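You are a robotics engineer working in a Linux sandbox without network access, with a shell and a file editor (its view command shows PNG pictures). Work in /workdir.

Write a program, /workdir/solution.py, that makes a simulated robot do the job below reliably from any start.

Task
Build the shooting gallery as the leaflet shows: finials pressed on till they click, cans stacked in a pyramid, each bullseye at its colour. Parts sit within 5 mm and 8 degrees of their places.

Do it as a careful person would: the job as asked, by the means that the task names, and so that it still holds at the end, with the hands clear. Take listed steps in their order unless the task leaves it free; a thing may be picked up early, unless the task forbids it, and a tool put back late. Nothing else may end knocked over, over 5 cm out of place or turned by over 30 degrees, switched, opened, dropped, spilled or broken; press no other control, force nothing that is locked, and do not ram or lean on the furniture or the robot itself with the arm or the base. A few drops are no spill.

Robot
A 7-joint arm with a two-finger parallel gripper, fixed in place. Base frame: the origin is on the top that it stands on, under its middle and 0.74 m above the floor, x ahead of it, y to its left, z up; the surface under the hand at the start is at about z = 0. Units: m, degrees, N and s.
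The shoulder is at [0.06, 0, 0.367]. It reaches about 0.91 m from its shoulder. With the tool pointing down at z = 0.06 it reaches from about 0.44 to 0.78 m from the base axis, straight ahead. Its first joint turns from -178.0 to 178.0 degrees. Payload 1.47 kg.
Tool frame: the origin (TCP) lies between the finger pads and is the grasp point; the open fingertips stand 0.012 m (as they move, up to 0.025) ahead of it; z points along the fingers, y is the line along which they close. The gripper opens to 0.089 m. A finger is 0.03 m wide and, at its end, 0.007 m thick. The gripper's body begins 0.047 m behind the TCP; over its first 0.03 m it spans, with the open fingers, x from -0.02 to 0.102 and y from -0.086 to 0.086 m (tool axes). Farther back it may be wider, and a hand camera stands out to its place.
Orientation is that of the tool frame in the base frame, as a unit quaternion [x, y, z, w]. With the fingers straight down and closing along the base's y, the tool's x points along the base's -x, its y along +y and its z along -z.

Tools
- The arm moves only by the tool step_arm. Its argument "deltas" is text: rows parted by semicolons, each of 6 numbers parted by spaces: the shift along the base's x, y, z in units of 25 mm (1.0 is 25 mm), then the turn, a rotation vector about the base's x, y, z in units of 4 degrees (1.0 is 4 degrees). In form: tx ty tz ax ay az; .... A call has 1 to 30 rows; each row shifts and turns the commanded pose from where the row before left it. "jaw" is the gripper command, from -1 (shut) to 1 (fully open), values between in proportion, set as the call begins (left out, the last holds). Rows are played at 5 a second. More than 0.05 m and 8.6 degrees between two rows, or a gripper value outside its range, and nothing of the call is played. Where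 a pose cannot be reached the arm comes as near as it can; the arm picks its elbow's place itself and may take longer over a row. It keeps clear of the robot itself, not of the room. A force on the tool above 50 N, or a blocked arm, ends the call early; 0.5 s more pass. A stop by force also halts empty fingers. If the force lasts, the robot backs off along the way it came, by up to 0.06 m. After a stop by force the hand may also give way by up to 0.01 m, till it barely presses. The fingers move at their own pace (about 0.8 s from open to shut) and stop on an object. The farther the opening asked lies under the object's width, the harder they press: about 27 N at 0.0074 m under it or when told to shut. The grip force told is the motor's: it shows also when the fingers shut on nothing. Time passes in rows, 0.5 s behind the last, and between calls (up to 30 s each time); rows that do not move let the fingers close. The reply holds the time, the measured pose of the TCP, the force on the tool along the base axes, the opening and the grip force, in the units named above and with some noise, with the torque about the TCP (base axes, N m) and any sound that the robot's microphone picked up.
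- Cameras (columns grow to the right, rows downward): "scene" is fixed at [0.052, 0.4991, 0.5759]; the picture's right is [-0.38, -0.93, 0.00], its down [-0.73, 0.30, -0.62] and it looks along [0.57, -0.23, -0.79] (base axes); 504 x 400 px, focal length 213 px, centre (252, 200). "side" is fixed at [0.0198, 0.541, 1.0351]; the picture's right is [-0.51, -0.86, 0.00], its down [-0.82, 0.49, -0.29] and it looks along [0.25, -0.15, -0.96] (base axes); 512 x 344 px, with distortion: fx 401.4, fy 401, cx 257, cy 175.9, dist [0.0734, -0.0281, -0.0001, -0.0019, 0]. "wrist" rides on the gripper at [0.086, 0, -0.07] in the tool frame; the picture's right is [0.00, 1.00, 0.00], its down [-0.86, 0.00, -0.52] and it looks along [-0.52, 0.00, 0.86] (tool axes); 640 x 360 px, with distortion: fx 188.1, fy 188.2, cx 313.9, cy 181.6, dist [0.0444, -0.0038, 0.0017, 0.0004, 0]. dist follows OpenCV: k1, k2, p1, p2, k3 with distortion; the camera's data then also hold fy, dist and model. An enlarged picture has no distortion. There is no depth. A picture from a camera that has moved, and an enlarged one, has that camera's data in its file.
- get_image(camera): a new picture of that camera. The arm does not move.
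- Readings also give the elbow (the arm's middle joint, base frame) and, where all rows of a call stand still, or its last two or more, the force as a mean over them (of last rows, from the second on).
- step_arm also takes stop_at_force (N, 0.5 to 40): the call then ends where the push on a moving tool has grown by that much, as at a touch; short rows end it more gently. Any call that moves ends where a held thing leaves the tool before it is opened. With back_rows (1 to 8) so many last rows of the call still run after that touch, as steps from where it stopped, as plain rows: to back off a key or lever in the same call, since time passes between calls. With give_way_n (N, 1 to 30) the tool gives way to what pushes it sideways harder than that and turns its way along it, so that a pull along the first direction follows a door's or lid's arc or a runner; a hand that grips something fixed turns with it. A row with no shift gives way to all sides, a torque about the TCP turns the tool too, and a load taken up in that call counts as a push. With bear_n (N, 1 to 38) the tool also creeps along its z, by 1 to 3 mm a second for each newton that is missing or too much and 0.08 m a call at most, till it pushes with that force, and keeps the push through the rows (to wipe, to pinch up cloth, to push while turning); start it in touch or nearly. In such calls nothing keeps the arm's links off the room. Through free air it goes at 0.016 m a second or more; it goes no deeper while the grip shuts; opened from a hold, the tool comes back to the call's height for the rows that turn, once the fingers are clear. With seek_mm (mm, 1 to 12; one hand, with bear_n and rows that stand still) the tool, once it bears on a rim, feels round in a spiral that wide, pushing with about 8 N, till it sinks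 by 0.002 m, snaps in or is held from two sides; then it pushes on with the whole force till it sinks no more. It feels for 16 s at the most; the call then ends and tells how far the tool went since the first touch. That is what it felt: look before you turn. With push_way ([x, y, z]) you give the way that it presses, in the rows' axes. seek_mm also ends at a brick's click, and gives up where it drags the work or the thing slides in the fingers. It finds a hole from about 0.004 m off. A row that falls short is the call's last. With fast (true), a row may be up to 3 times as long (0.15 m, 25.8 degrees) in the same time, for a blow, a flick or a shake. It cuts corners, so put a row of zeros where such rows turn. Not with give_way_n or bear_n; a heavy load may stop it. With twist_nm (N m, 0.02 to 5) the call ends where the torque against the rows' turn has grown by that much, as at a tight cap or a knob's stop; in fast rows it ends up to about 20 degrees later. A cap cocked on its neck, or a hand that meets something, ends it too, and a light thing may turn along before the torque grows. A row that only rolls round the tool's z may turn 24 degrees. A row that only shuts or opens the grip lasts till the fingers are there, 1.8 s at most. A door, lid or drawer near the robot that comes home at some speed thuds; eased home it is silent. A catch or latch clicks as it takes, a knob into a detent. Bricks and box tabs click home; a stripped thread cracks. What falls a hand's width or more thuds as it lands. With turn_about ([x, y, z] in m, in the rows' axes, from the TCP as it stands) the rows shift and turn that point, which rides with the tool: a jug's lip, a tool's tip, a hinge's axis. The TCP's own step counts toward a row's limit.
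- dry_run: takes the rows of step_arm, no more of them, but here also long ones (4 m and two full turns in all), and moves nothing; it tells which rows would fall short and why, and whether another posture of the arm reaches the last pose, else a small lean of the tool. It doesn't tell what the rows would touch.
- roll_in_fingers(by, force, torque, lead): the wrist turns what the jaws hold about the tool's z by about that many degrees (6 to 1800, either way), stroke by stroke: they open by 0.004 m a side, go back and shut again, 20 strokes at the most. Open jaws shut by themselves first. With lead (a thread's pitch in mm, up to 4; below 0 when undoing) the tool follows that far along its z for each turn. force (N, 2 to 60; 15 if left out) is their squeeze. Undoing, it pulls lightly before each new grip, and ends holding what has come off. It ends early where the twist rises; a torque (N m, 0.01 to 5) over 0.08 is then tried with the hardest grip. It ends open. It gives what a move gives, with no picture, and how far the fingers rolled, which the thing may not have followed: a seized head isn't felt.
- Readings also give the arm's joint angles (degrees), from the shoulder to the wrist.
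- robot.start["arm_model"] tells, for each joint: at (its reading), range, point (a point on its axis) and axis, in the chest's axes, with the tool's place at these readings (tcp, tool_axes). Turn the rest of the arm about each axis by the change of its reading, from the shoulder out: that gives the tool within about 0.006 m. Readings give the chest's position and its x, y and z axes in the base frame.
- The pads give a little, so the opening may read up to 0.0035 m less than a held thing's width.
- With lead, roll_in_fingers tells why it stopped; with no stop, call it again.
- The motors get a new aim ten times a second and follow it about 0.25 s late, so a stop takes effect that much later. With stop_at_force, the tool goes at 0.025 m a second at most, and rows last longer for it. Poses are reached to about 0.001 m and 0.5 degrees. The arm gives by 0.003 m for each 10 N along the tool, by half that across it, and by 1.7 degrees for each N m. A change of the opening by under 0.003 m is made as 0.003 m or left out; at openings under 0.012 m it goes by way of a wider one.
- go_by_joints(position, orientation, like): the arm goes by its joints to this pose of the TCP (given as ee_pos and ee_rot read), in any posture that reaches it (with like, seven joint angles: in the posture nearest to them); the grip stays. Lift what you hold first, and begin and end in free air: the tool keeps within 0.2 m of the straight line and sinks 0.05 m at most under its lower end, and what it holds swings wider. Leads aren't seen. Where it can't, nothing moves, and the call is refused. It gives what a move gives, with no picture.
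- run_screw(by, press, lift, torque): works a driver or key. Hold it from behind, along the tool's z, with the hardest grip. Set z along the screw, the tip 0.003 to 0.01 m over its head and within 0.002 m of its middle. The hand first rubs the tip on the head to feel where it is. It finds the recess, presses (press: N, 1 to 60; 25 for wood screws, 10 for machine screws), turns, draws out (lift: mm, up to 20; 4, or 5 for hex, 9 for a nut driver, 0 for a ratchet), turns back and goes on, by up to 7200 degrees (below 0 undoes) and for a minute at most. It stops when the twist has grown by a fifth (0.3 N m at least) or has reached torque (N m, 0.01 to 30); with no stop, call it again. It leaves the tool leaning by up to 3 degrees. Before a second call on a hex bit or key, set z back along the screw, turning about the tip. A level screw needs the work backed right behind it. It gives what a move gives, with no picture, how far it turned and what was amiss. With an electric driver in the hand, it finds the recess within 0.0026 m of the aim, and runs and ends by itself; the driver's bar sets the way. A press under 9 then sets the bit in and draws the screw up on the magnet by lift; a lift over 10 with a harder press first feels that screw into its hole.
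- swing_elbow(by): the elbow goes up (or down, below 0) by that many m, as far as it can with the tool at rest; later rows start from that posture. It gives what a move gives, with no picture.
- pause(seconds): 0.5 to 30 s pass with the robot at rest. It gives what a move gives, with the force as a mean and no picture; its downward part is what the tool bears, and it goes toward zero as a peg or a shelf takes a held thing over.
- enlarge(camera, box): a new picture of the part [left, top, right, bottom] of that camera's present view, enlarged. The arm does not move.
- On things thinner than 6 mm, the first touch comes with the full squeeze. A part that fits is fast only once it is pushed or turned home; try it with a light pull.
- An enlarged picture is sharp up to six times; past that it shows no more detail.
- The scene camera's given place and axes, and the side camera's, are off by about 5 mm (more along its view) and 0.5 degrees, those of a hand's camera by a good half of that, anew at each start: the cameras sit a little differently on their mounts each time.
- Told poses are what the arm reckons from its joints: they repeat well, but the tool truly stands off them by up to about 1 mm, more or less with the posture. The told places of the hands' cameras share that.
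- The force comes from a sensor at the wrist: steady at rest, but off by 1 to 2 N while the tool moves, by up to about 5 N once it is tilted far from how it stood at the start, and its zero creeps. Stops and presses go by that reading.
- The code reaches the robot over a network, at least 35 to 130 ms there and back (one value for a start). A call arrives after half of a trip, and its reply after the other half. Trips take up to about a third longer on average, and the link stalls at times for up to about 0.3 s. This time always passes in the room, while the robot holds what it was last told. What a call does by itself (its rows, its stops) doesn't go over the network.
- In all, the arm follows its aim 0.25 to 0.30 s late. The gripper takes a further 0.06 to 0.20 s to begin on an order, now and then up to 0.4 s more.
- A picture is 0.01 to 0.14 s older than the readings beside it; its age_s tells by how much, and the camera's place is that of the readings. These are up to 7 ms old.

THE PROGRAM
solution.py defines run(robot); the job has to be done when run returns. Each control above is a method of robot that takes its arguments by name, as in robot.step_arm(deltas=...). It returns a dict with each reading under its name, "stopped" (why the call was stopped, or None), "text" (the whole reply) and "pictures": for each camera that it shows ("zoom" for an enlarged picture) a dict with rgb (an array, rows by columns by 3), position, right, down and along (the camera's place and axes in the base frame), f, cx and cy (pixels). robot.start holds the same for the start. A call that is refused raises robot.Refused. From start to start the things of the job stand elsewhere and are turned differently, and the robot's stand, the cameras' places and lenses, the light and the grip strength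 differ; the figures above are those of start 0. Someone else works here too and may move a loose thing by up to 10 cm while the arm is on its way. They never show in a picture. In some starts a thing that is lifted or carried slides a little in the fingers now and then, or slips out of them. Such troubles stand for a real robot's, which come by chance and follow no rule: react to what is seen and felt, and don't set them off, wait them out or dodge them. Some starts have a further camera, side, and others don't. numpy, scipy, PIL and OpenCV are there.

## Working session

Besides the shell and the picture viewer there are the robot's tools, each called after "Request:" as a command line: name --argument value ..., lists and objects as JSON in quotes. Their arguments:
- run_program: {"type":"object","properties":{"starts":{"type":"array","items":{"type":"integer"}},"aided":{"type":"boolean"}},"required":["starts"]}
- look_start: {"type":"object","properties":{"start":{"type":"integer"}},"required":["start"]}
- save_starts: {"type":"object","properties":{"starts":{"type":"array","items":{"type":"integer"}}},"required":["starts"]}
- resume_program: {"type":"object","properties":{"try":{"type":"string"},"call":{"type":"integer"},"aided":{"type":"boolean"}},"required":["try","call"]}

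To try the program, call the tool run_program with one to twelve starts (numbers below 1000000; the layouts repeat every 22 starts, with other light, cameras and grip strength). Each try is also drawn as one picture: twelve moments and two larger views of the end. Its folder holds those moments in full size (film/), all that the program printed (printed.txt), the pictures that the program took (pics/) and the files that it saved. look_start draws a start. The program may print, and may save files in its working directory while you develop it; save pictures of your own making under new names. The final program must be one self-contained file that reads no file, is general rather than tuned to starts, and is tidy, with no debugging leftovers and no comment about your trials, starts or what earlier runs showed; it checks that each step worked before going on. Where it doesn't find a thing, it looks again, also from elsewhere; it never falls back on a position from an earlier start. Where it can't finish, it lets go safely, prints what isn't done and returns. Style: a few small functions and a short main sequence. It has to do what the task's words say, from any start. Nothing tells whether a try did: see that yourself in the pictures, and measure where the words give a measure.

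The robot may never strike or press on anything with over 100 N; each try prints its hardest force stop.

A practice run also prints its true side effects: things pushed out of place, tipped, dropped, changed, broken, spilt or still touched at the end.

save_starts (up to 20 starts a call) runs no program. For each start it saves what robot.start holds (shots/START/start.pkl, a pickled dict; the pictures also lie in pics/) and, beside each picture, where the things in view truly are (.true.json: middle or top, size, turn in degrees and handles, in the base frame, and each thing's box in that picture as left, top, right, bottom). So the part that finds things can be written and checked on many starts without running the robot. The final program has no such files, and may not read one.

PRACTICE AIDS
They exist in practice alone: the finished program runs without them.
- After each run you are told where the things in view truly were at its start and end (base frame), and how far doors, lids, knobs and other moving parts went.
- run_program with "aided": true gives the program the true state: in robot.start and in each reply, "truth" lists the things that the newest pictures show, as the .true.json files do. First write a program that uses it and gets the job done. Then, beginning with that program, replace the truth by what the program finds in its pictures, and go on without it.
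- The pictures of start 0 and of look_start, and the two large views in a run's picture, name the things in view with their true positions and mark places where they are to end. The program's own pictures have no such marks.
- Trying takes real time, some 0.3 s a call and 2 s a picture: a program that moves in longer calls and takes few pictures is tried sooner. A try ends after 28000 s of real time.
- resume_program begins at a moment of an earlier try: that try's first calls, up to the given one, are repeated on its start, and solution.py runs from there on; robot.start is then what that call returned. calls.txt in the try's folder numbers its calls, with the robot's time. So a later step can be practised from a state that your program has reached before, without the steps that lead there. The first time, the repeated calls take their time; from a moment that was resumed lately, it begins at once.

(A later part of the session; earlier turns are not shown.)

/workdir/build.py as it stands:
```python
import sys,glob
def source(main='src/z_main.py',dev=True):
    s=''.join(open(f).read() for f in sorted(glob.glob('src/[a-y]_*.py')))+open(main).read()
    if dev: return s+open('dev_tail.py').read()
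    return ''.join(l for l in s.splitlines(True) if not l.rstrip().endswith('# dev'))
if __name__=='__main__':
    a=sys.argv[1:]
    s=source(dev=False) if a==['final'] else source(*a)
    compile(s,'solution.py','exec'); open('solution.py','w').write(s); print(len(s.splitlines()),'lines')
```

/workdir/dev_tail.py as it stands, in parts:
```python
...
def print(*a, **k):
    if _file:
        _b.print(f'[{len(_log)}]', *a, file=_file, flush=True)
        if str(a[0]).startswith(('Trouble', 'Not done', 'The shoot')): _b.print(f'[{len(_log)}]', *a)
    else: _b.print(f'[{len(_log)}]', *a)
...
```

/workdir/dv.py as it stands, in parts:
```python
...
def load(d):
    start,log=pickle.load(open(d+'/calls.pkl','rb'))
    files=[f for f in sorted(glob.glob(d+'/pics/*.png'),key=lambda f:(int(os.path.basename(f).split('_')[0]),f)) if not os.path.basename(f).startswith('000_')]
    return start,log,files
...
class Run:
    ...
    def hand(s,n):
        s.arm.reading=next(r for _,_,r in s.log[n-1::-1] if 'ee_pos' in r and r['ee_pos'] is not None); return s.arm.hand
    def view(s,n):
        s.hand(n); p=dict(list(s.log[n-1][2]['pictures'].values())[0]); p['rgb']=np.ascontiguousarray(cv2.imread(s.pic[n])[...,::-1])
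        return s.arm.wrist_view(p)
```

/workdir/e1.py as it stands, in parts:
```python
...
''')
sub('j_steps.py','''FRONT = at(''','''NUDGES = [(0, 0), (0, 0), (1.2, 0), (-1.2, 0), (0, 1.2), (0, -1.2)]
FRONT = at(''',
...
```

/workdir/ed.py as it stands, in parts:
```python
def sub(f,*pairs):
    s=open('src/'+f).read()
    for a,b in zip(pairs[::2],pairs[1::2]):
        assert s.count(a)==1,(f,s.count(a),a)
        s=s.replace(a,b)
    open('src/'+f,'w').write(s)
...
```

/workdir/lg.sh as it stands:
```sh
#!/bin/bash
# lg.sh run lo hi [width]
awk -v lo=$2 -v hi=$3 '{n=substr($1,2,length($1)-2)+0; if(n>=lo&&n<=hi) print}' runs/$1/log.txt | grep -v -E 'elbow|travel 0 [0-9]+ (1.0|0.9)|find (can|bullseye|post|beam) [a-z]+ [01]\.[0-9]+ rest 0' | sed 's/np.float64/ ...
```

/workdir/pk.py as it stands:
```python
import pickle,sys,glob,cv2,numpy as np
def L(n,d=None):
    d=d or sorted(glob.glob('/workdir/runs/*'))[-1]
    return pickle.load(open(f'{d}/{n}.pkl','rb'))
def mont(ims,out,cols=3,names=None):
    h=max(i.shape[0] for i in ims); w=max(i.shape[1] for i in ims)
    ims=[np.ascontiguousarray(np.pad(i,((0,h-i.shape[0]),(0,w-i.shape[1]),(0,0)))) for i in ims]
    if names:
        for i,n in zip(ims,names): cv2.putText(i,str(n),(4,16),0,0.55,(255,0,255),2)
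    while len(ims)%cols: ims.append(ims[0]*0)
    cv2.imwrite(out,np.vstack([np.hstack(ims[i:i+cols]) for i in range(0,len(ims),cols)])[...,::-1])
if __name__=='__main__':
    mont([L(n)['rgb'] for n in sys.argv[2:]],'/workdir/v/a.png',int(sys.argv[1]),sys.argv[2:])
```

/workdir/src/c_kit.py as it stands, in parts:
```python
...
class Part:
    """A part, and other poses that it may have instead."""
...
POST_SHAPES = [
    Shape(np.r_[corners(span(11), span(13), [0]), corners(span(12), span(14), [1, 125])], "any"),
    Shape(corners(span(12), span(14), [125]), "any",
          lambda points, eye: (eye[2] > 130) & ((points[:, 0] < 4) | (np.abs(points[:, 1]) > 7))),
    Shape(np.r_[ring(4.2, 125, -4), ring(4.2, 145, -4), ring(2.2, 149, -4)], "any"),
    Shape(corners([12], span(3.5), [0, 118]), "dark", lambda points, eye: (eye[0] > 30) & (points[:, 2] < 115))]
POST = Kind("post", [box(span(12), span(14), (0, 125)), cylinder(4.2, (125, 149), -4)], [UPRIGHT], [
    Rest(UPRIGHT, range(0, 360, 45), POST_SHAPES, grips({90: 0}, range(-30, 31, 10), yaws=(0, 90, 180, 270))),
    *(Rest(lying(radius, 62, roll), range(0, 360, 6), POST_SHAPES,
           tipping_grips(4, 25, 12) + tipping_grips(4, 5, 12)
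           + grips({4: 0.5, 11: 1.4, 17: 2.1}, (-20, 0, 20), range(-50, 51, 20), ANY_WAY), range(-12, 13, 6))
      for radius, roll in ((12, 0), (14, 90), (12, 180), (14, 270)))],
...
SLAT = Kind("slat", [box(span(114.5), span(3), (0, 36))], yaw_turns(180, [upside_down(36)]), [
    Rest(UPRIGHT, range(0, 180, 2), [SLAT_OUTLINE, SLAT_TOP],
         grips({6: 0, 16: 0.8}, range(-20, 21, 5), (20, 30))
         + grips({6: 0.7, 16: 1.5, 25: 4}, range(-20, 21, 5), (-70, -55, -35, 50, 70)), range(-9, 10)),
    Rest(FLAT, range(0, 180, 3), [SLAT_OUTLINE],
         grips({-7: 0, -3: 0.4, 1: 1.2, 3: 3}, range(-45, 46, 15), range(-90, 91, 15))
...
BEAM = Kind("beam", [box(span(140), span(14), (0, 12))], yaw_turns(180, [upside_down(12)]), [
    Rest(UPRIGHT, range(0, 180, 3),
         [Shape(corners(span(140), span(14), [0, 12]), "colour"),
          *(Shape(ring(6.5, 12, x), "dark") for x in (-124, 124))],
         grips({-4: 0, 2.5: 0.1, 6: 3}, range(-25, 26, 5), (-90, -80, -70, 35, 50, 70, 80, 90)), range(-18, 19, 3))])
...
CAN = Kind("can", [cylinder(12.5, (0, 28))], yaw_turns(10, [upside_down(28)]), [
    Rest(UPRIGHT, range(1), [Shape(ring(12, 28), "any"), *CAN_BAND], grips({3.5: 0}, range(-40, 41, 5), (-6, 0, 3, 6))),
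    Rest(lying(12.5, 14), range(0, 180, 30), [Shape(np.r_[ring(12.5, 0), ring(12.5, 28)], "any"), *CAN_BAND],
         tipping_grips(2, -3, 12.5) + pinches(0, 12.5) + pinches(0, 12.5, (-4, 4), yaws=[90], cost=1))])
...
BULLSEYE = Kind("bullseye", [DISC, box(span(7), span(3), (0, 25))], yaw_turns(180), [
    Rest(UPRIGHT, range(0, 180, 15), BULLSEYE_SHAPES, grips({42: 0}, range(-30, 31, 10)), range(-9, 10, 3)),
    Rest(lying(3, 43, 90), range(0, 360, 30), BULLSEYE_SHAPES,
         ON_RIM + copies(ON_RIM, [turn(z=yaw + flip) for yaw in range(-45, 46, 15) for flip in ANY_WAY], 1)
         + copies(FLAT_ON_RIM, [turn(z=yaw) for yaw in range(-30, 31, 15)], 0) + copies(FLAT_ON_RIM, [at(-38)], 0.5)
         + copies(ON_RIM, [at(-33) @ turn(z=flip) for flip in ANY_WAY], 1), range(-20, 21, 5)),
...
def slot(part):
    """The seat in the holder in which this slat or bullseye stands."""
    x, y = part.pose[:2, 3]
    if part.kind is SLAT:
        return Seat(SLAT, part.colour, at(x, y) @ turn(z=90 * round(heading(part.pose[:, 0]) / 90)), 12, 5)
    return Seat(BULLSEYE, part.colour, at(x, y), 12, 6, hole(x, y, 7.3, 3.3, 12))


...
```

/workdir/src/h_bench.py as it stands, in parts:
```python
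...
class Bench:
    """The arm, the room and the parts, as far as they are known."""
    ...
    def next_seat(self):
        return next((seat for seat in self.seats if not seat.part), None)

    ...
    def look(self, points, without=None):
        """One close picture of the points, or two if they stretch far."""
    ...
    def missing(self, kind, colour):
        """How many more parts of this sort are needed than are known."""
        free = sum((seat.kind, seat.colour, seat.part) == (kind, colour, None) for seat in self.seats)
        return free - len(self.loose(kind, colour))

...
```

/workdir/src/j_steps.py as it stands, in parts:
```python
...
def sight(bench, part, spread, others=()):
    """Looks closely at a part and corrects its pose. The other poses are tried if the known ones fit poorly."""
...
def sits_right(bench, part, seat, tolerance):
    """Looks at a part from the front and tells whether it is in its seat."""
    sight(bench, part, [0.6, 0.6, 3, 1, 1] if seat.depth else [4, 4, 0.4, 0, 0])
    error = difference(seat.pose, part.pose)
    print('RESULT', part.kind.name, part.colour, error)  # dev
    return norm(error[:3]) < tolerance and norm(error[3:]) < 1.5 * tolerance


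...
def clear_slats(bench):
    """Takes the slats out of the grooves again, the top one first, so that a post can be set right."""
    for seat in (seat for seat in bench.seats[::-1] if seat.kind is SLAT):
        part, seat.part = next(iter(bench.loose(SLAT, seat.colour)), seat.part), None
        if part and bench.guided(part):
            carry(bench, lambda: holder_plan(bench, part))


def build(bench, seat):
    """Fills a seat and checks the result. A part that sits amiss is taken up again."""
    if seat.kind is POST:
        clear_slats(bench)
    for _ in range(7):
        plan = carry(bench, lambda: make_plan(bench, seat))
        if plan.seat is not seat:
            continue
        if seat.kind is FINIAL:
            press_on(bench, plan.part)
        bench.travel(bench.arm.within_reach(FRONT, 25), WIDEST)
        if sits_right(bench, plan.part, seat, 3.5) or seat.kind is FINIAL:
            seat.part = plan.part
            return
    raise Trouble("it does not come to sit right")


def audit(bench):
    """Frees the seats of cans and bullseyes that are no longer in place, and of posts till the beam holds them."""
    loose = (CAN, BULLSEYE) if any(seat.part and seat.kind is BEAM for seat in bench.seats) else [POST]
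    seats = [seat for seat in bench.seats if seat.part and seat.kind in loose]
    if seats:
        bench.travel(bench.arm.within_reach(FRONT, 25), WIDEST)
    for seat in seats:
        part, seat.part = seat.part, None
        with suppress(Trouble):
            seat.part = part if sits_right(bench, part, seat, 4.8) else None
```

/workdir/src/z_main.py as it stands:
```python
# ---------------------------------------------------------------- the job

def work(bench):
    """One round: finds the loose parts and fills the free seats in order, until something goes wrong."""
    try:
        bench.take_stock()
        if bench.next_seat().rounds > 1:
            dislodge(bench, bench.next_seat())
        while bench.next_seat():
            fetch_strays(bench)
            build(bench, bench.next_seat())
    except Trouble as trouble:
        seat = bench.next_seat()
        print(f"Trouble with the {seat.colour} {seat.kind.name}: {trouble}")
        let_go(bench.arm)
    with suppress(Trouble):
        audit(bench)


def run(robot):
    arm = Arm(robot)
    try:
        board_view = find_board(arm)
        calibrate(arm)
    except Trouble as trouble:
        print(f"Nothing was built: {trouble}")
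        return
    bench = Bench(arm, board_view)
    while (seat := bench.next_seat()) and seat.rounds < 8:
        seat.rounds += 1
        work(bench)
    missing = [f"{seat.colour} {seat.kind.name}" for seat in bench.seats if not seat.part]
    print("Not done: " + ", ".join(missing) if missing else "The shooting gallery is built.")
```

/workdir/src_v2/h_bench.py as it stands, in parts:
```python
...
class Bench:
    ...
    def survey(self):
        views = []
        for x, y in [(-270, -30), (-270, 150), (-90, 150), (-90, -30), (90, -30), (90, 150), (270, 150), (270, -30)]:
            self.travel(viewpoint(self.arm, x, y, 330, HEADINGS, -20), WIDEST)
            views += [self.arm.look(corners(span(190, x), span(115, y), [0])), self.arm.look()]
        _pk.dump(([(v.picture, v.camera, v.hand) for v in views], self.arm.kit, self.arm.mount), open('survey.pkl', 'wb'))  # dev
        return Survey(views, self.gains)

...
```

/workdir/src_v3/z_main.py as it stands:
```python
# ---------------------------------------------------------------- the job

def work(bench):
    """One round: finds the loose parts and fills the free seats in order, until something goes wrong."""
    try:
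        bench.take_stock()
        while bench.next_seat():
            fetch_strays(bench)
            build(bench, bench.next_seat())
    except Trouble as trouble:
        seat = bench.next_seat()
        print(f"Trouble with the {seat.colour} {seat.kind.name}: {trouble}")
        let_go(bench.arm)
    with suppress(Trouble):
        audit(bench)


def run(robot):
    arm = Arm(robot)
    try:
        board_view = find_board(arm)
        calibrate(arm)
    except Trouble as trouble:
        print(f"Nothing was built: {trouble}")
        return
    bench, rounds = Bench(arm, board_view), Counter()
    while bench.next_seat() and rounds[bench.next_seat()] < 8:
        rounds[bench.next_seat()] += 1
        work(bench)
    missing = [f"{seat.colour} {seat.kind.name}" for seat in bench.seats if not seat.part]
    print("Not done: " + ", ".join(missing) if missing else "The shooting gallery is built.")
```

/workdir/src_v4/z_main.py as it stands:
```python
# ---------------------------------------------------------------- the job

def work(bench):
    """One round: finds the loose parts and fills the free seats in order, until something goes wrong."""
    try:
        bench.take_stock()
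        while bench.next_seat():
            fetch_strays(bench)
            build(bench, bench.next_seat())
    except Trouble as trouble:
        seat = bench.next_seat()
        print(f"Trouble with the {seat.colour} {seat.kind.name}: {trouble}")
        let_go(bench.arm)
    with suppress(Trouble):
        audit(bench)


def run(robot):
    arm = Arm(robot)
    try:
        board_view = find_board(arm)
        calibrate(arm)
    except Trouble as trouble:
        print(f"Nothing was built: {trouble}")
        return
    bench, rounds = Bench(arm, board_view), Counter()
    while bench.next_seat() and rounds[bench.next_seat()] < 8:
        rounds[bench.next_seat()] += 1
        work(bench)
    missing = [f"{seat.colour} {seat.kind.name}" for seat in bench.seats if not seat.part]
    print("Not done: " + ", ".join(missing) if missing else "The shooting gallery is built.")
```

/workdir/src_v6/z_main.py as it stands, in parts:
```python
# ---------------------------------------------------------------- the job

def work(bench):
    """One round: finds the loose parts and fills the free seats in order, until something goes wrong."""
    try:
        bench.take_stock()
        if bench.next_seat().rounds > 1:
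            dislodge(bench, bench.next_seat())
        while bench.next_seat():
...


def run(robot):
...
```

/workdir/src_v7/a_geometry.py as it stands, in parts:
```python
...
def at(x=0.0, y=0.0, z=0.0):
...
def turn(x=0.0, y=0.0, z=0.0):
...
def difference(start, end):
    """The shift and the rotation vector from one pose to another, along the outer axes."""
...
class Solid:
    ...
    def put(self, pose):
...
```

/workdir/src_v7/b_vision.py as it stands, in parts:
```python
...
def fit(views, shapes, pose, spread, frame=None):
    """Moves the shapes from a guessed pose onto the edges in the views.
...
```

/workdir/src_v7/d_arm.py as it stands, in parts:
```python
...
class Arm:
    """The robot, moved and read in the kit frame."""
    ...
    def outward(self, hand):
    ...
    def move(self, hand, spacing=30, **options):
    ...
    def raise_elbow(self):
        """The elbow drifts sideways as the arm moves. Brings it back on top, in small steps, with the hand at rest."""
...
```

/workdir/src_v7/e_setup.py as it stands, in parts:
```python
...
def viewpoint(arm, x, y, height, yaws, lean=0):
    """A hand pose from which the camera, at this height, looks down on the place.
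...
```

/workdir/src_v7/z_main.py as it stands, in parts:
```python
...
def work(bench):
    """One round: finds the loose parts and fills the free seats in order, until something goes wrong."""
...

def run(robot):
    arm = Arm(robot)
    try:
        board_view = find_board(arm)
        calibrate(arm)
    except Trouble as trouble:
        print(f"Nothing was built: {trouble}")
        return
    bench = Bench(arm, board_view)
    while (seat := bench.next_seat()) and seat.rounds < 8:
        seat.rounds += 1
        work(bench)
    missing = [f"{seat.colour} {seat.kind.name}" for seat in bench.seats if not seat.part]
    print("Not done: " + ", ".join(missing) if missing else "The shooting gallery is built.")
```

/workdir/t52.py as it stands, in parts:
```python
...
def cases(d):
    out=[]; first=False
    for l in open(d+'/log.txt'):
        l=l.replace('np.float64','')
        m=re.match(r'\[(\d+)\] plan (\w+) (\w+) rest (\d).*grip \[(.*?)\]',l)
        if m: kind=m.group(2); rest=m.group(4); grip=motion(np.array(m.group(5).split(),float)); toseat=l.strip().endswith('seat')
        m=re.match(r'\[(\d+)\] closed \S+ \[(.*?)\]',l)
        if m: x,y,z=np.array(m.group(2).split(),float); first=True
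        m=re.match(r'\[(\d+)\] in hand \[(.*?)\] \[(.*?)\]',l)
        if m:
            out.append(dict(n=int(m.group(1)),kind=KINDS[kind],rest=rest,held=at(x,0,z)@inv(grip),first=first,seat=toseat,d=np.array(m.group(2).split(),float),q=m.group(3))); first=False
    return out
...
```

```bash
cd /workdir; cat src/e_setup.py | sed -n 1,111p; sed -n 231,240p runs/036_start141/calls.txt; grep -E '\] find' runs/036_start141/log.txt | head -20 | cut -c1-110
```

```text
# ---------------------------------------------------------------- finding the board and calibrating the camera

def correlate(layer, points, weights, step):
    """For each cell of a level grid, the weighted sum of the layer at these offsets."""
    cells = np.rint(points[:, :2] / step).astype(int)
    reach = np.abs(cells).max()
    kernel = np.zeros((2 * reach + 1, 2 * reach + 1), np.float32)
    np.add.at(kernel, (cells[:, 1] + reach, cells[:, 0] + reach), weights)
    return cv2.filter2D(layer.astype(np.float32), -1, kernel, borderType=cv2.BORDER_CONSTANT)


def board_guesses(view, reach, yaws):
    """Poses at which the view shows a wooden board on a blue mat, the likeliest first."""
    step = reach / 150
    grid = level_grid(span(reach), span(reach), 18, step)
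    yellowness, seen = hues(view.sample(view.project(grid)))[..., 1], view.sees(grid)
    woodiness = seen * np.tanh(5 * (yellowness - np.percentile(yellowness[seen], [1, 97]).mean()))
    points = level_grid(span(380), (-155, 175), 0, step).reshape(-1, 3)
    mat, board, block = (box(xs, ys, span(1)).distance(points) < 0 for xs, ys in (
        (span(350), (-122, 175)), (span(148), span(83)), (span(54), span(18))))
    areas = [(0.3, ~mat), (0.7, board & ~block), (-0.8, mat & ~board), (-0.2, block)]
    weights = sum(weight * area / area.sum() for weight, area in areas)
    guesses = []
    for yaw in yaws:
        score = correlate(woodiness, apply(turn(z=yaw), points), weights, step)
        x, y, _ = grid.reshape(-1, 3)[score.argmax()]
        guesses.append((score.max(), at(x, y, 11) @ turn(z=yaw)))
    return [pose for _, pose in sorted(guesses, key=lambda guess: -guess[0])]


def viewpoint(arm, x, y, height, yaws, lean=0):
    """A hand pose from which the camera, at this height, looks down on the place.

    The first of the headings is preferred, unless the arm would then have to keep far off.
    """
    solids, options = ROOM + LEAFLET + [solid.put(inv(arm.kit)) for solid in STAND], []
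    for yaw in yaws:
        wanted = at(x, y, height) @ turn(z=yaw) @ at(height * np.tan(np.radians(13 + lean / 2))) @ turn(y=lean)
        hand = arm.within_reach(wanted @ at(*-MOUNT[:3, 3]), 25)
        points, radii = hand_cloud(round(WIDEST))
        awkward = abs(arm.swing(hand)) > 150 or clearance(apply(hand, points), solids, radii) < 20
        options.append((1000 * awkward + 80 * (yaw != yaws[0]) + norm(apply(hand, MOUNT[:3, 3]) - wanted[:3, 3]), hand))
    return min(options, key=lambda option: option[0])[1]


def find_board(arm):
    """Sets the arm's kit frame from a fixed camera's picture, and checks it from above."""
    arm.move(at(z=max(340 - arm.hand[2, 3], 0)) @ arm.hand, jaw=1)
    arm.untwist()
    for name in ("scene", "side", "wrist"):
        if name not in arm.robot.start["pictures"]:
            continue
        picture = arm.robot.get_image(camera=name)["pictures"][name]
        arm.kit = board_guesses(View(picture, told_camera(picture)), 900, range(-180, 180, 3))[0]
        arm.move(viewpoint(arm, 0, 0, 365, [arm.outward(np.eye(4))]), 40)
        arm.raise_elbow()
        view = arm.look()
        guess = board_guesses(view, 450, np.r_[-6:7:2, 174:187:2])[0] @ at(z=-11)
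        pose, quality = fit([view], BOARD_SHAPES, guess, [5, 5, 8, 0, 0, 2])
        print('board', name, difference(np.eye(4), guess), difference(np.eye(4), pose), quality)  # dev
        if quality > 0.6:
            arm.kit = arm.kit @ pose
            return View(view.picture, inv(pose) @ view.camera)
    raise Trouble("the base board was not found")


def sightings(view, shapes, pose):
    """Points of the shapes, the pixels at which their edges are seen, and the edges' normals."""
    pose, _ = fit([view], shapes, pose, [4, 4, 4, 0.4, 0.4, 0.6])
    found = []
    for mark in gather([view], shapes, pose, 0.8):
        shift, distinct = nearest_edges(mark)
        found.append([a[distinct] for a in (mark.points, mark.pixels + shift[:, None] * mark.normals, mark.normals)])
    return [view, *map(np.concatenate, zip(*found))]


def pad_shapes(opening):
    """The tip edges and the far edges of the pads' inner faces, for wide open jaws."""
    def straight(points, _):
        return (np.abs(points[:, 0]) < 10) & (points[:, 2] < 14) | (points[:, 0] < -15) & (points[:, 2] > 17)
    return [Shape(corners(span(15.7), [side * (opening / 2 + 0.7)], [13.2, 36]), "dark", straight) for side in (-1, 1)]


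def calibrate(arm):
    """Works out where the camera sits on the hand, and where the board lies, from three sides."""
    board, pads, shapes = [], [], pad_shapes(arm.opening)
    for swing in (-100, 0, 100):
        arm.move(viewpoint(arm, 0, -25, 245, [arm.outward(np.eye(4)) - swing]), 40)
        arm.raise_elbow()
        arm.open_to(WIDEST)
        board.append(sightings(arm.look(corners(span(100), (-78, 20), [18])), BOARD_SHAPES, np.eye(4)))
        picture = arm.look(apply(arm.hand, np.concatenate([shape.points for shape in shapes]))).picture
        pads.append(sightings(View(picture, arm.mount), shapes, np.eye(4)))

    def corrections(values):
        return arm.mount @ motion(values[:6]), motion([*values[6:9], 0, 0, values[9]])

    def misses(values):
        mount, kit = corrections(values)
        cameras = [inv(kit) @ view.hand @ mount for view, *_ in board] + [mount] * len(pads)
        gaps = [((view.project(points, camera) - pixels) * normals).sum(1) / view.scale(points) / 0.2
                for (view, points, pixels, normals), camera in zip(board + pads, cameras)]
        return np.concatenate([*gaps, values[:3] / 3, values[3:6] / 0.3])

    start = least_squares(misses, np.zeros(10), loss="soft_l1").x
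    result = least_squares(misses, start, loss="cauchy")
    arm.mount, kit = corrections(result.x)
    arm.kit = arm.kit @ kit
    print('calibrated', result.x, 'rms', np.median(np.abs(result.fun)) * 0.2, 'kit', difference(np.eye(4), arm.kit))  # dev


231 387.6 s step_arm
232 391.4 s step_arm
233 393.4 s step_arm
234 394.9 s step_arm
235 395.9 s step_arm
236 397.3 s step_arm
237 400.1 s step_arm
238 406.7 s step_arm
239 407.5 s step_arm
240 412.2 s step_arm
[63] find beam red 0.89 rest 0 [336.  24.  -0.   0.  -0.  90.]  rivals 0
[63] find slat blue 0.87 rest 0 [  1. 162.   0.   0.  -0.   0.]  rivals 0
[63] find slat green 0.88 rest 0 [  1. 122.   1.   0.   0.   0.]  rivals 0
[63] find slat teal 0.73 rest 0 [-335.   23.    1.    0.   -0.   90.]  rivals 0
[63] find post wood 0.82 rest 0 [210. 135.   0.  -0.  -0. 180.] 0:0.82 0:0.70 0:0.42 rivals 1
[63] find post wood 0.82 rest 0 [-210.  135.    0.   -0.   -0.    0.] 0:0.65 0:0.46 0:0.45 rivals 1
[63] find bullseye blue 0.63 rest 0 [-274.   35.    1.   -0.   -0.   -1.]  rivals 0
[63] find bullseye green 0.88 rest 0 [-203.  -65.   -0.   -0.    0.   -0.]  rivals 0
[63] find bullseye red 0.75 rest 0 [-203.   35.    1.    0.   -0.    1.]  rivals 0
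[63] find bullseye yellow 0.80 rest 0 [-274.  -65.   -0.    0.   -0.   -2.] 2:0.63 2:0.52 rivals 2
[63] find can orange 0.94 rest 0 [269. -80.   0.   0.  -0.  -0.] 1:0.35 1:0.34 1:0.31 rivals 0
[63] find can orange 0.94 rest 0 [269. -10.   0.  -0.  -0.   0.] 1:0.38 1:0.33 1:0.32 rivals 0
[63] find can orange 0.91 rest 0 [278.  48.   0.  -0.  -0.   0.] 1:0.27 1:0.26 1:0.25 rivals 0
[63] find can orange 0.92 rest 0 [203. -80.   0.  -0.  -0.  -0.] 1:0.31 1:0.31 1:0.29 rivals 0
[63] find can orange 0.90 rest 0 [213.  64.   0.  -0.  -0.   0.] 1:0.26 1:0.25 1:0.24 rivals 0
[63] find can orange 0.89 rest 0 [203. -10.   0.  -0.  -0.   0.] 1:0.34 1:0.31 1:0.29 rivals 0
[63] find finial white 0.95 rest 1 [-263.  237.  -11.    0.    0.  -65.] 1:0.95 1:0.64 1:0.61 rivals 1
[63] find finial white 0.92 rest 0 [246. 137.  -0.  -0.   0.  -0.] 1:0.73 1:0.69 1:0.68 rivals 4
[280] find beam red 0.89 rest 0 [336.  24.  -0.   0.  -0.  90.]  rivals 0
[280] find slat blue 0.83 rest 0 [ -5. 161.  -0.   0.   0.  -0.]  rivals 0
```

```bash
cd /workdir; cat > mk_res.py <<'E'
import pickle,sys,numpy as np
n=int(sys.argv[1])
_,k,m=pickle.load(open('runs/036_start141/survey.pkl','rb'))
s=open('src/z_main.py').read()+f'''

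def run(robot):
    robot.start = dict(robot.start, pictures=robot.get_image(camera="wrist")["pictures"])
    arm = Arm(robot)
    arm.kit, arm.mount = np.array({k.tolist()}), np.array({m.tolist()})
    arm.move(at(z=340 - arm.hand[2, 3]) @ arm.hand, jaw=1)
    arm.move(viewpoint(arm, 0, 0, 365, [arm.outward(np.eye(4))]), 40)
    arm.raise_elbow()
    bench = Bench(arm, arm.look())
    first = [Part(SLAT, c, at(x, y) @ turn(z=a)) for c, x, y, a in (("blue", 1, 162, 0), ("green", 1, 122, 0), ("teal", -335, 23, 90))]
    first += [Part(POST, "wood", at(x, 135)) for x in (-210, 210)] + [Part(BULLSEYE, "red", at(x, y)) for x in (-274, -203) for y in (35, -65)]
    bench.holders = [solid.put(part.pose) for part in first for solid in part.kind.holder]
    bench.slots = [slot(part) for part in first if part.kind in (SLAT, BULLSEYE)]
    for seat in bench.seats[:{n}]:
        seat.part = Part(seat.kind, seat.colour, seat.pose)
        bench.parts.append(seat.part)
    audit(bench)
    print('Trouble audit', [bool(seat.part) for seat in bench.seats[:6]])
    Bench.next_seat = lambda self: next((seat for seat in self.seats[:6] if not seat.part), None)
    while (seat := bench.next_seat()) and seat.rounds < 3:
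        seat.rounds += 1
        work(bench)
    print('The shoot', [bool(seat.part) for seat in bench.seats[:6]])
'''
open('x/res.py','w').write(s)
E
python3 mk_res.py 4 && python3 build.py x/res.py
```

```text
2020 lines
```

Request:
resume_program --try "036_start141" --call 236

```text
start 141: the program ran to its end; ended at 2556 s after 878 calls; force stops 0; side effects: gal slat green is still touched; picture: runs/037_start141/film.png
truly, at the start (base frame, m): grooved post middle [0.366, 0.232, 0.086], turned -45.0 degrees; grooved post middle [0.663, -0.065, 0.086], turned 135.0 degrees; green back slat middle [0.506, 0.074, 0.029], turned -45.0 degrees; teal back slat middle [0.2, 0.243, 0.029], turned 45.0 degrees; blue back slat middle [0.534, 0.103, 0.029], turned -45.0 degrees; red roof beam middle [0.674, -0.231, 0.017], turned 45.0 degrees; yellow bullseye middle [0.179, 0.136, 0.043], turned -45.0 degrees; red bullseye middle [0.301, 0.156, 0.043], turned -45.0 degrees; blue bullseye middle [0.25, 0.207, 0.043], turned -45.0 degrees; green bullseye middle [0.23, 0.086, 0.043], turned -45.0 degrees; orange toy can middle [0.615, -0.117, 0.025], turned -101.0 degrees; orange toy can middle [0.65, -0.175, 0.025], turned -82.0 degrees; orange toy can middle [0.556, -0.163, 0.025], turned -45.0 degrees; orange toy can middle [0.602, -0.209, 0.025], turned -45.0 degrees; orange toy can middle [0.506, -0.212, 0.025], turned -45.0 degrees; orange toy can middle [0.553, -0.259, 0.025], turned -45.0 degrees
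truly, at the end (base frame, m): grooved post middle [0.372, 0.111, 0.089], turned -45.0 degrees; grooved post middle [0.543, -0.069, 0.104], turned 135.0 degrees; green back slat middle [0.205, 0.241, 0.074], turned 47.0 degrees; teal back slat middle [0.506, 0.074, 0.029], turned -45.0 degrees; blue back slat middle [0.53, 0.106, 0.029], turned -45.0 degrees; red roof beam middle [0.674, -0.231, 0.017], turned 45.0 degrees; yellow bullseye middle [0.179, 0.136, 0.043], turned -45.0 degrees; red bullseye middle [0.301, 0.156, 0.043], turned -45.0 degrees; blue bullseye middle [0.25, 0.207, 0.043], turned -45.0 degrees; green bullseye middle [0.23, 0.086, 0.043], turned -45.0 degrees; orange toy can middle [0.615, -0.117, 0.025], turned -101.0 degrees; orange toy can middle [0.65, -0.175, 0.025], turned -82.0 degrees; orange toy can middle [0.556, -0.163, 0.025], turned -45.0 degrees; orange toy can middle [0.602, -0.209, 0.025], turned -45.0 degrees; orange toy can middle [0.506, -0.212, 0.025], turned -45.0 degrees; orange toy can middle [0.553, -0.259, 0.025], turned -45.0 degrees
[10] Trouble audit [True, False, True, True, False, False]
[294] Trouble with the wood post: the fingers did not get round it
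[586] Trouble with the wood post: the fingers did not get round it
[869] Trouble with the wood post: there is no free way for the hand
[878] The shoot [True, False, False, False, False, False]
calls 878 pictures 333 real s 2055
```

```bash
cd /workdir; ./lg.sh 037_start141 0 900 170 | grep -v -E '\] (find (can|bull|fin)|leaflet|lined|site)' | head -90
```

```text
[9] sight post [-0.35 0.19 -0.94 -0.21 -0.28 -0.58] 0.76 [0.62] 0
[9] RESULT post wood [-0.35 0.19 -0.94 -0.21 -0.28 -0.58]
[10] sight post [ 0.25 -0.59 -2.06 1.31 0.36 177.45] 0.26 [0.18] 0
[10] Trouble audit [True, False, True, True, False, False]
[51] find slat blue 0.86 rest 0 [ -5. 161. -0. 0. -0. -0.] rivals 0
[85] find slat blue 0.86 rest 0 [ -5. 161. -0. 0. -0. -0.] rivals 0
[97] inspect post wood 260 -346 1:0.17 4:0.13 4:0.11 1:0.09 1:0.05
[111] inspect post wood 161 190 2:0.46 2:0.41 3:0.30 4:0.30 3:0.27
[123] inspect post wood 103 73 1:0.33 1:0.33 1:0.32 4:0.32 3:0.25
[136] inspect can orange 145 -109 1:0.18 1:0.14 1:0.14 1:0.14 1:0.13
[148] inspect can orange 304 -110 1:0.19 1:0.18 1:0.16 1:0.16 1:0.16
[175] inspect can orange -110 -108 1:0.09 1:0.09 1:0.07 1:0.07 1:0.06
[187] inspect can orange 240 166 1:0.17 1:0.17 1:0.16 1:0.16 1:0.13
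[203] inspect can orange -264 239 1:0.10 1:0.10 0:0.10 1:0.09 1:0.08
[217] inspect finial white -263 238 1:0.68 1:0.68 1:0.68 1:0.68 1:0.60
[232] inspect finial white 237 166 1:0.25 1:0.25 1:0.24 1:0.24 1:0.24
[245] inspect finial white 309 -114 1:0.18 1:0.18 1:0.17 1:0.17 1:0.17
[257] inspect finial white 72 -114 1:0.19 1:0.19 1:0.19 1:0.19 1:0.19
[257] plan slat teal rest 0 cost 0.6 grip [20. 0. 5.5 0. 0. 0. ] pick [20. 54. 59.] yaw 0 tilt 0 roll 0 182 [ 1. 122. 0.]
[264] sight slat [-1.5 -0.45 -0. 0. -0. -0.07] 0.96 [] 0
[268] closed 6.1 [ 0.02 -0.44 0.05] [0.3, -1.4, 0.0] [0.19, 0.07, 0.05] 27.8
[269] lifted 6.1 [0.1, -1.2, -0.3] [0.16, 0.0, 0.02]
[273] in hand [ 0.29 -0.17 0.85 -0.17 0.02 -0.05] [0.81, 0.81, 0.82]
[276] lowered [ 0.05 0.56 12.65 -0.19 -0.24 0.3 ] [-0.1, -1.3, 0.8] [0.11, -0.03, 0.0] 6.1
[279] in hand [ 0.05 -0.06 0.18 -0.09 -0. 0.01] [0.82, 0.83, 0.82]
[284] lowered [-0.08 0.23 0.8 -0.36 -0.03 -0.05] [-0.3, -1.0, 1.5] [0.15, 0.06, 0.07] 6.1
[286] plan slat green rest 0 cost 0.6 grip [20. 0. 6.8 0. 5. 0. ] pick [20. 54. 25.] yaw 0 tilt 5 roll 0 202 [-335. 23. 0.]
[291] sight slat [-0.17 -0.05 -0.02 0. 0. 0.14] 0.99 [] 0
[294] Trouble with the wood post: the fingers did not get round it
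[300] sight post [ 0.15 0.3 -0.16 -0.16 -0.12 0.49] 0.79 [0.66 0.65] 0
[300] RESULT post wood [-0.2 0.49 -1.1 -0.37 -0.4 -0.09]
[342] find slat blue 0.86 rest 0 [ -5. 161. 0. 0. -0. -0.] rivals 0
[342] find slat green 0.89 rest 0 [ 3. 54. 17. -0. -0. 0.] rivals 0
[342] find slat teal 0.73 rest 0 [ 1. 122. 1. 0. 0. -0.] rivals 0
[377] find slat blue 0.86 rest 0 [ -5. 161. 0. 0. -0. -0.] rivals 0
[377] find slat green 0.90 rest 0 [ 3. 54. 17. -0. -0. 0.] rivals 0
[377] find slat teal 0.73 rest 0 [ 1. 122. 1. 0. 0. -0.] rivals 0
[389] inspect post wood 324 -329 2:0.07 2:0.06 4:0.06 1:0.04 1:0.02
[404] inspect post wood 144 190 2:0.48 2:0.44 3:0.38 3:0.37 3:0.35
[416] inspect post wood 159 190 3:0.32 3:0.30 3:0.28 1:0.28 1:0.23
[429] inspect post wood -45 75 2:0.43 2:0.39 1:0.39 1:0.39 1:0.34
[429] find post wood 0.48 rest 2 [144. 189. -11. -0. -0. 180.] 2:0.44 3:0.38 3:0.37 rivals 3
[442] inspect can orange 145 -109 1:0.14 1:0.14 1:0.14 1:0.14 1:0.12
[454] inspect can orange 304 -110 1:0.18 1:0.18 1:0.16 1:0.16 1:0.16
[466] inspect can orange 239 166 1:0.19 1:0.17 1:0.17 1:0.16 1:0.15
[492] inspect can orange -110 -107 1:0.10 1:0.09 1:0.08 1:0.05 1:0.05
[505] inspect can orange 75 -106 1:0.17 1:0.17 1:0.17 1:0.16 1:0.15
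[524] inspect finial white -263 236 1:0.68 1:0.68 1:0.60 1:0.60 1:0.60
[538] inspect finial white -263 238 1:0.67 1:0.67 1:0.67 1:0.67 1:0.60
[554] inspect finial white 309 -114 1:0.18 1:0.17 1:0.17 1:0.17 1:0.17
[566] inspect finial white 235 166 1:0.27 1:0.26 1:0.24 1:0.23 1:0.23
[578] inspect finial white 207 169 1:0.23 1:0.23 1:0.20 1:0.20 1:0.20
[578] plan slat green rest 0 cost 0.6 grip [30. 0. 5.5 0. 0. 0. ] pick [33. 54. 23.] yaw 0 tilt 0 roll 0 195 [-335. 23. 0.]
[583] sight slat [-0. 0. -0.01 0. -0. 0.04] 0.95 [] 0
[586] Trouble with the wood post: the fingers did not get round it
[592] sight post [-0.12 0.17 0.01 0.04 -0.01 -0.25] 0.8 [0.7 0.69 0.66] 0
[592] RESULT post wood [-0.32 0.66 -1.09 -0.33 -0.41 -0.34]
[634] find slat blue 0.86 rest 0 [ -4. 161. 0. 0. 0. -0.] rivals 0
[634] find slat green 0.92 rest 0 [-0. 54. 18. -0. 0. 0.] rivals 0
[634] find slat teal 0.74 rest 0 [ 1. 122. 1. 0. 0. -0.] rivals 0
[668] find slat blue 0.86 rest 0 [ -4. 161. 0. 0. 0. -0.] rivals 0
[668] find slat green 0.93 rest 0 [-0. 54. 18. -0. 0. 0.] rivals 0
[668] find slat teal 0.74 rest 0 [ 1. 122. 1. 0. 0. -0.] rivals 0
[682] inspect post wood 128 47 0:0.82 0:0.82 0:0.82 0:0.74 0:0.74
[703] inspect bullseye blue -274 33 0:0.82 0:0.82 0:0.79 0:0.78 0:0.78
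[734] inspect can orange -126 -108 1:0.17 1:0.13 1:0.12 1:0.10 1:0.10
[747] inspect can orange 145 -109 1:0.18 1:0.14 1:0.13 1:0.13 1:0.13
[759] inspect can orange 304 -110 1:0.20 1:0.20 1:0.20 1:0.16 1:0.16
[771] inspect can orange 238 166 1:0.20 1:0.17 1:0.17 1:0.16 1:0.15
[783] inspect can orange 306 163 1:0.22 1:0.22 1:0.21 1:0.19 1:0.18
[800] inspect finial white -263 236 1:0.67 1:0.67 1:0.59 1:0.58 1:0.58
[814] inspect finial white -263 238 1:0.66 1:0.66 1:0.66 1:0.66 1:0.58
[829] inspect finial white 235 166 1:0.29 1:0.29 1:0.29 1:0.29 1:0.28
[842] inspect finial white 309 -114 1:0.21 1:0.20 1:0.20 1:0.18 1:0.17
[854] inspect finial white 210 137 1:0.30 1:0.28 1:0.28 1:0.27 1:0.27
[854] plan slat green rest 0 cost 1.0 grip [ 20.1 0. 8.2 0. -10. 0. ] pick [20. 54. 26.] yaw 0 tilt 10 roll 0 158 [-335. 23. 0.]
[859] sight slat [-0.65 0.08 -0.01 0. -0. -0.03] 0.97 [] 0
[863] closed 6.1 [ 0.01 -0.01 0.36] [0.8, -0.1, -0.4] [0.01, 0.09, 0.03] 27.7
[864] lifted 6.1 [1.1, -0.7, -0.7] [0.09, 0.14, 0.04]
[868] in hand [-0.11 -0.07 -0.51 -0.01 0.09 -0.06] [0.81, 0.84, 0.81]
[869] travel 0/-20 255 -3.07 -3.1 [ 19.03 54.01 121.21]
[869] Trouble with the wood post: there is no free way for the hand
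[878] sight post [-0.23 0.16 0.28 0.38 0.23 0.03] 0.8 [0.68 0.68 0.67 0.67] 0
[878] RESULT post wood [-0.55 0.83 -0.81 0.05 -0.18 -0.31]
[878] The shoot [True, False, False, False, False, False]
```

```bash
cd /workdir; awk '{n=substr($1,2,length($1)-2)+0; if((n>=40&&n<=90)||n==682||(n>=859)) print}' runs/037_start141/log.txt | grep -v -E 'elbow' | sed 's/np.float64//g; s/  */ /g' | cut -c1-150 | grep -v 'travel 0 [0-9]* 1.0' | head -70; python3 - <<'E'
import pickle
s,l=pickle.load(open('/workdir/runs/037_start141/calls.pkl','rb'))
for n in (868,869,870): print(n,l[n-1][0],{k:str(v)[:150] for k,v in l[n-1][1].items()},str(l[n-1][2].get('stopped'))[:200],l[n-1][2].get('wrist_force'),l[n-1][2].get('ee_pos'))
E
```

```text
[51] leaflet [ 0.26 0.24 0. -0. -0. -0.05] 0.777027027027027
[51] find beam red 0.89 rest 0 [335. 24. -0. 0. -0. 90.] rivals 0
[51] find slat blue 0.86 rest 0 [ -5. 161. -0. 0. -0. -0.] rivals 0
[51] find bullseye green 0.85 rest 0 [-203. -65. -0. -0. 0. -0.] rivals 0
[51] find bullseye red 0.73 rest 0 [-203. 35. 1. 0. -0. 0.] rivals 0
[51] find bullseye yellow 0.75 rest 0 [-275. -66. -0. -0. 0. -2.] 2:0.62 2:0.51 rivals 2
[51] find can orange 0.91 rest 0 [278. 48. 0. -0. -0. -0.] 1:0.28 1:0.27 1:0.26 rivals 0
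[51] find can orange 0.84 rest 0 [213. 64. 0. -0. -0. 0.] rivals 0
[51] find can orange 0.96 rest 0 [269. -10. 1. 0. -0. -0.] 1:0.39 1:0.37 1:0.36 rivals 0
[85] leaflet [-0.06 0.03 0. -0. -0. -0.01] 0.6643598615916955
[85] find beam red 0.89 rest 0 [335. 24. -0. 0. -0. 90.] rivals 0
[85] find slat blue 0.86 rest 0 [ -5. 161. -0. 0. -0. -0.] rivals 0
[682] inspect post wood 128 47 0:0.82 0:0.82 0:0.82 0:0.74 0:0.74
[682] find post wood 0.82 rest 0 [ 128. 47. 18. 0. -0. -180.] 0:0.82 0:0.82 0:0.74 rivals 1
[859] sight slat [-0.65 0.08 -0.01 0. -0. -0.03] 0.97 [] 0
[863] closed 6.1 [ 0.01 -0.01 0.36] [0.8, -0.1, -0.4] [0.01, 0.09, 0.03] 27.7
[864] lifted 6.1 [1.1, -0.7, -0.7] [0.09, 0.14, 0.04]
[864] travel 0 30 0.99 2.8 [-335. 43.14 110.09]
[868] in hand [-0.11 -0.07 -0.51 -0.01 0.09 -0.06] [0.81, 0.84, 0.81]
[869] travel 0/-20 255 -3.07 -3.1 [ 19.03 54.01 121.21]
[869] Trouble with the wood post: there is no free way for the hand
[878] sight post [-0.23 0.16 0.28 0.38 0.23 0.03] 0.8 [0.68 0.68 0.67 0.67] 0
[878] RESULT post wood [-0.55 0.83 -0.81 0.05 -0.18 -0.31]
[878] The shoot [True, False, False, False, False, False]
868 enlarge {'camera': 'wrist', 'box': '[179, 215, 435, 360]'} None None None
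869 step_arm {'deltas': '-0.0028 -0.0003 -0.3736 -0.0078 0.0074 0.0014;-0.0028 -0.0003 -0.3736 -0.0078 0.0074 0.0014;-0.0028 -0.0003 -0.3736 -0.0078 0.0074 0.0014;-0.0028 -0.0', 'stop_at_force': '10'} stopped in row 8: the force on the tool changed by as much as was asked; the commanded pose now lies on the row's line, as far along as the tool got [1.4, -1.7, 3.0] [0.2092, 0.2512, 0.079]
870 step_arm {'deltas': '0 0 0 0 0 0;0 0 0 0 0 0;0 0 0 0 0 0', 'jaw': '-0.6824324324324325'} None [1.5, -0.3, -0.8] [0.2098, 0.2527, 0.0792]
```

View /workdir/runs/037_start141/film.png

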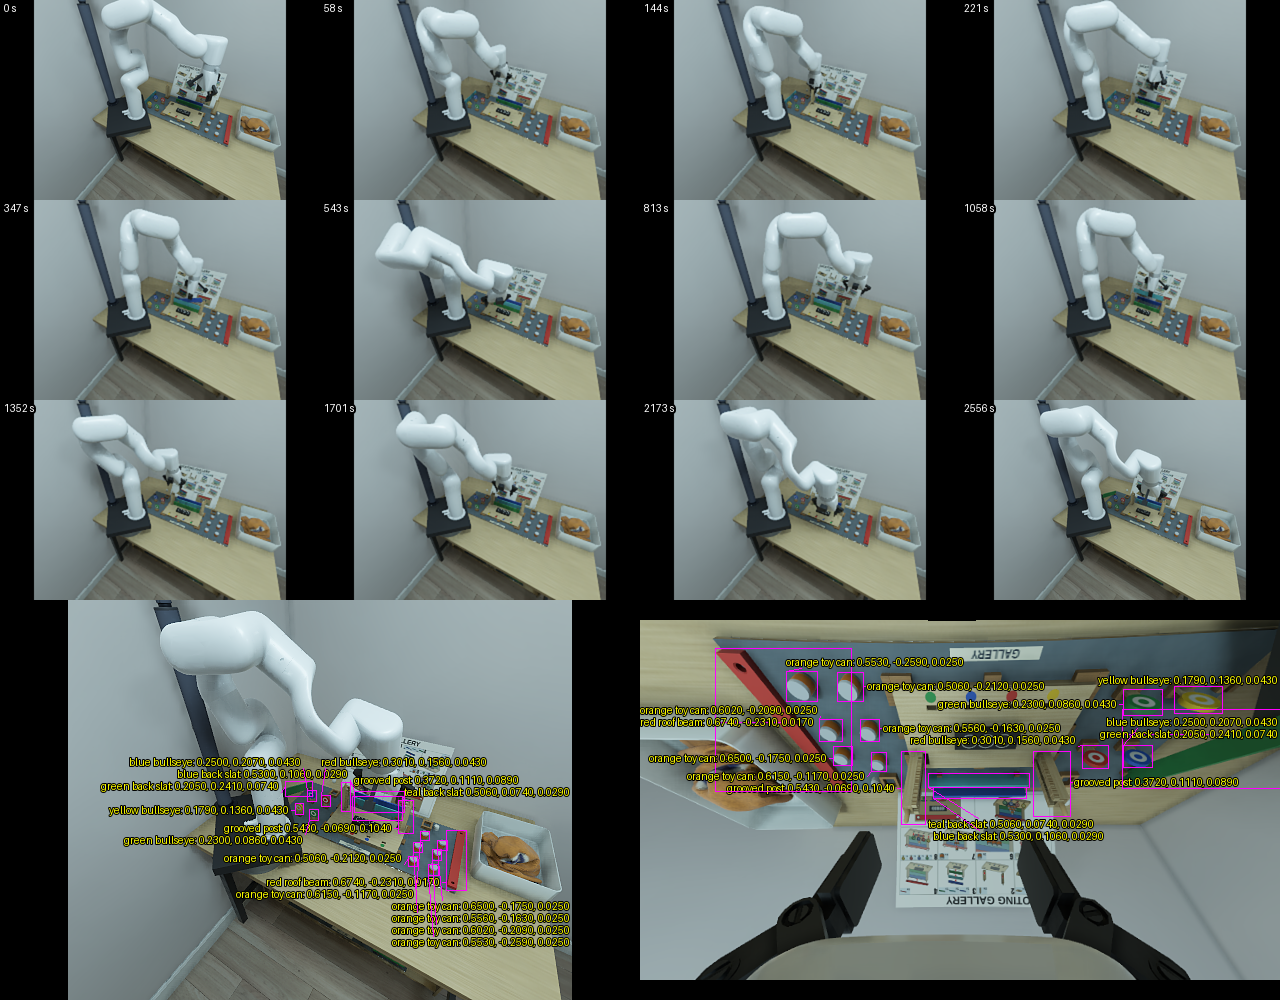

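```bash
cd /workdir; cat > t57.py <<'E'
from dv import *
R=Run('runs/037_start141')
for n,x,yaw in ((9,-120,0),(10,120,180),(300,-120,0),(592,-120,0)):
    v=[R.view(n)]; pose=at(x,54,3)@turn(z=yaw)
    v[0].blockers+=[s.put(at(0,54,z)) for s in SLAT.solids for z in (18,54)]
    for z,spread in ((0,[0.6,0.6,3,1,1,12]),(15,[6,6,0.5,0.5,0.5,6]),(15,[10,10,0.5,0.5,0.5,6])):
        p,q=fit(v,POST_SHAPES,at(z=z)@pose,spread); print(n,z,spread,difference(pose,p).round(1),round(q,2))
E
python3 t57.py; grep -l . runs/0[23]*/log.txt | while read f; do grep -A8 -E 'plan slat' $f | grep -E 'travel -?[0-9]+/' | sed "s|^|$(basename $(dirname $f)) |"; done | awk '{split($1,a,"start"); print a[2]%22, $4, $7}' | sort -n | uniq -c | head -30
```

```text
      2 0 0/-20 -1.9
      1 0 0/-20 -3.0
      1 0 0/-20 -3.8
      2 0 0/-20 -4.0
      1 0 0/-20 -4.9
      1 0 0/-20 -5.0
      1 0 0/-20 -5.4
      1 0 0/-20 -5.7
      1 1 0/-20 -0.5
      1 5 0/55 1.5
      1 5 0/55 1.7
      1 5 0/55 2.0
      1 5 0/55 2.2
      1 5 0/55 3.9
      1 9 0/-20 -3.1
      1 9 0/-20 0.3
      1 9 0/55 1.3
      1 9 0/55 1.8
      1 9 0/55 2.8
      1 10 0/20 1.0
      1 12 0/-20 -1.1
      1 12 0/-20 -1.2
      1 12 0/-20 0.8
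      1 12 0/55 1.6
      1 12 0/55 1.7
      1 12 0/55 2.3
      1 12 0/55 2.4
      1 12 0/55 3.0
      1 14 -20/0 8.1
      1 14 0/-20 -0.5Traceback (most recent call last):
  File "/workdir/t57.py", line 2, in <module>
    R=Run('runs/037_start141')
  File "/workdir/dv.py", line 36, in __init__
    s.arm=Arm(type('R',(),{'start':s.start})); s.arm.kit,s.arm.mount=k,m
          ~~~^^^^^^^^^^^^^^^^^^^^^^^^^^^^^^^^
  File "<string>", line 733, in __init__
KeyError: 'wrist'
```

```bash
cd /workdir; sed -i "s|^R=Run('runs/037_start141')|import dv\n_l=dv.load\ndef _load(d):\n    s,l,f=_l(d); s=dict(s,pictures=l[0][2]['pictures']); s['pictures']={'wrist':dict(s['pictures']['wrist'],rgb=np.zeros((360,640,3)))}; return s,l,f[len(f)-sum(len(r.get('pictures') or {}) for _,_,r in l):]\ndv.load=_load\nR=Run('runs/037_start141')|" t57.py; python3 t57.py; sed -n 1,155p src/g_search.py | grep -n "def rank" -A28
```

```text
9 0 [0.6, 0.6, 3, 1, 1, 12] [-0.4  0.2 -0.9 -0.2 -0.3 -0.6] 0.76
9 15 [6, 6, 0.5, 0.5, 0.5, 6] [ 1.2 -2.4 14.3  0.2 -0.  -0.7] 0.57
9 15 [10, 10, 0.5, 0.5, 0.5, 6] [ 1.2 -2.4 14.4  0.2  0.  -0.7] 0.58
10 0 [0.6, 0.6, 3, 1, 1, 12] [-0.2 -0.   1.   0.9  0.4  2.2] 0.18
10 15 [6, 6, 0.5, 0.5, 0.5, 6] [ 7.8 -7.5 14.9 -0.  -0.1  2.4] 0.87
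10 15 [10, 10, 0.5, 0.5, 0.5, 6] [ 7.8 -7.5 14.9 -0.1 -0.1  2.4] 0.87
300 0 [0.6, 0.6, 3, 1, 1, 12] [-0.1  0.2 -0.9 -0.4 -0.4 -0.3] 0.78
300 15 [6, 6, 0.5, 0.5, 0.5, 6] [ 1.3 -2.3 14.5 -0.  -0.1 -0.1] 0.62
300 15 [10, 10, 0.5, 0.5, 0.5, 6] [ 1.3 -2.3 14.5 -0.1 -0.1 -0. ] 0.61
592 0 [0.6, 0.6, 3, 1, 1, 12] [-0.2  0.3 -0.4  0.  -0.1 -0.5] 0.76
592 15 [6, 6, 0.5, 0.5, 0.5, 6] [ 1.3 -2.1 14.4 -0.1 -0.2 -0.7] 0.61
592 15 [10, 10, 0.5, 0.5, 0.5, 6] [ 1.3 -2.1 14.4 -0.  -0.2 -0.6] 0.61
149:    def rank(self, kind, colour, poses, views, propped=False, earlier=()):
150-        """The merits and the fitted poses, together with any earlier ones, best first."""
151-        fits = [self.refine(kind, colour, pose, views, propped) for pose in poses]
152-        return sorted([*earlier, *fits], key=lambda result: -result[0])
153-
154-
155-VERBOSE = False  # dev
```

```bash
cd /workdir; cat > e2.py <<'E'
from ed import *
sub('j_steps.py','''    if seat.kind is POST:
        clear_slats(bench)
''','''    if seat.kind is POST and not bench.missing(POST, seat.colour):
        clear_slats(bench)
''',
'''    loose = (CAN, BULLSEYE) if any(seat.part and seat.kind is BEAM for seat in bench.seats) else [POST]
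    seats = [seat for seat in bench.seats if seat.part and seat.kind in loose]
''','''    kinds = (CAN, BULLSEYE) if any(seat.part and seat.kind is BEAM for seat in bench.seats) else [POST]
    seats = [seat for seat in bench.seats if seat.part and seat.kind in kinds]
''',
'''            seat.part = part if sits_right(bench, part, seat, 4.8) else None
''','''            seat.part = part if sits_right(bench, part, seat, 4.8) else None
        if seat.kind is POST and not seat.part:
            part.pose = at(z=seat.depth) @ seat.pose
            with suppress(Trouble):
                sight(bench, part, [8, 8, 0.5, 0.5, 0.5])
''')
E
python3 e2.py; cat > x/frame_tail.py <<'E'


Bench.next_seat = lambda self: next((seat for seat in self.seats[:6] if not seat.part), None)
E
cat src/z_main.py x/frame_tail.py > x/frame.py; python3 build.py x/frame.py
```

```text
2003 lines
```

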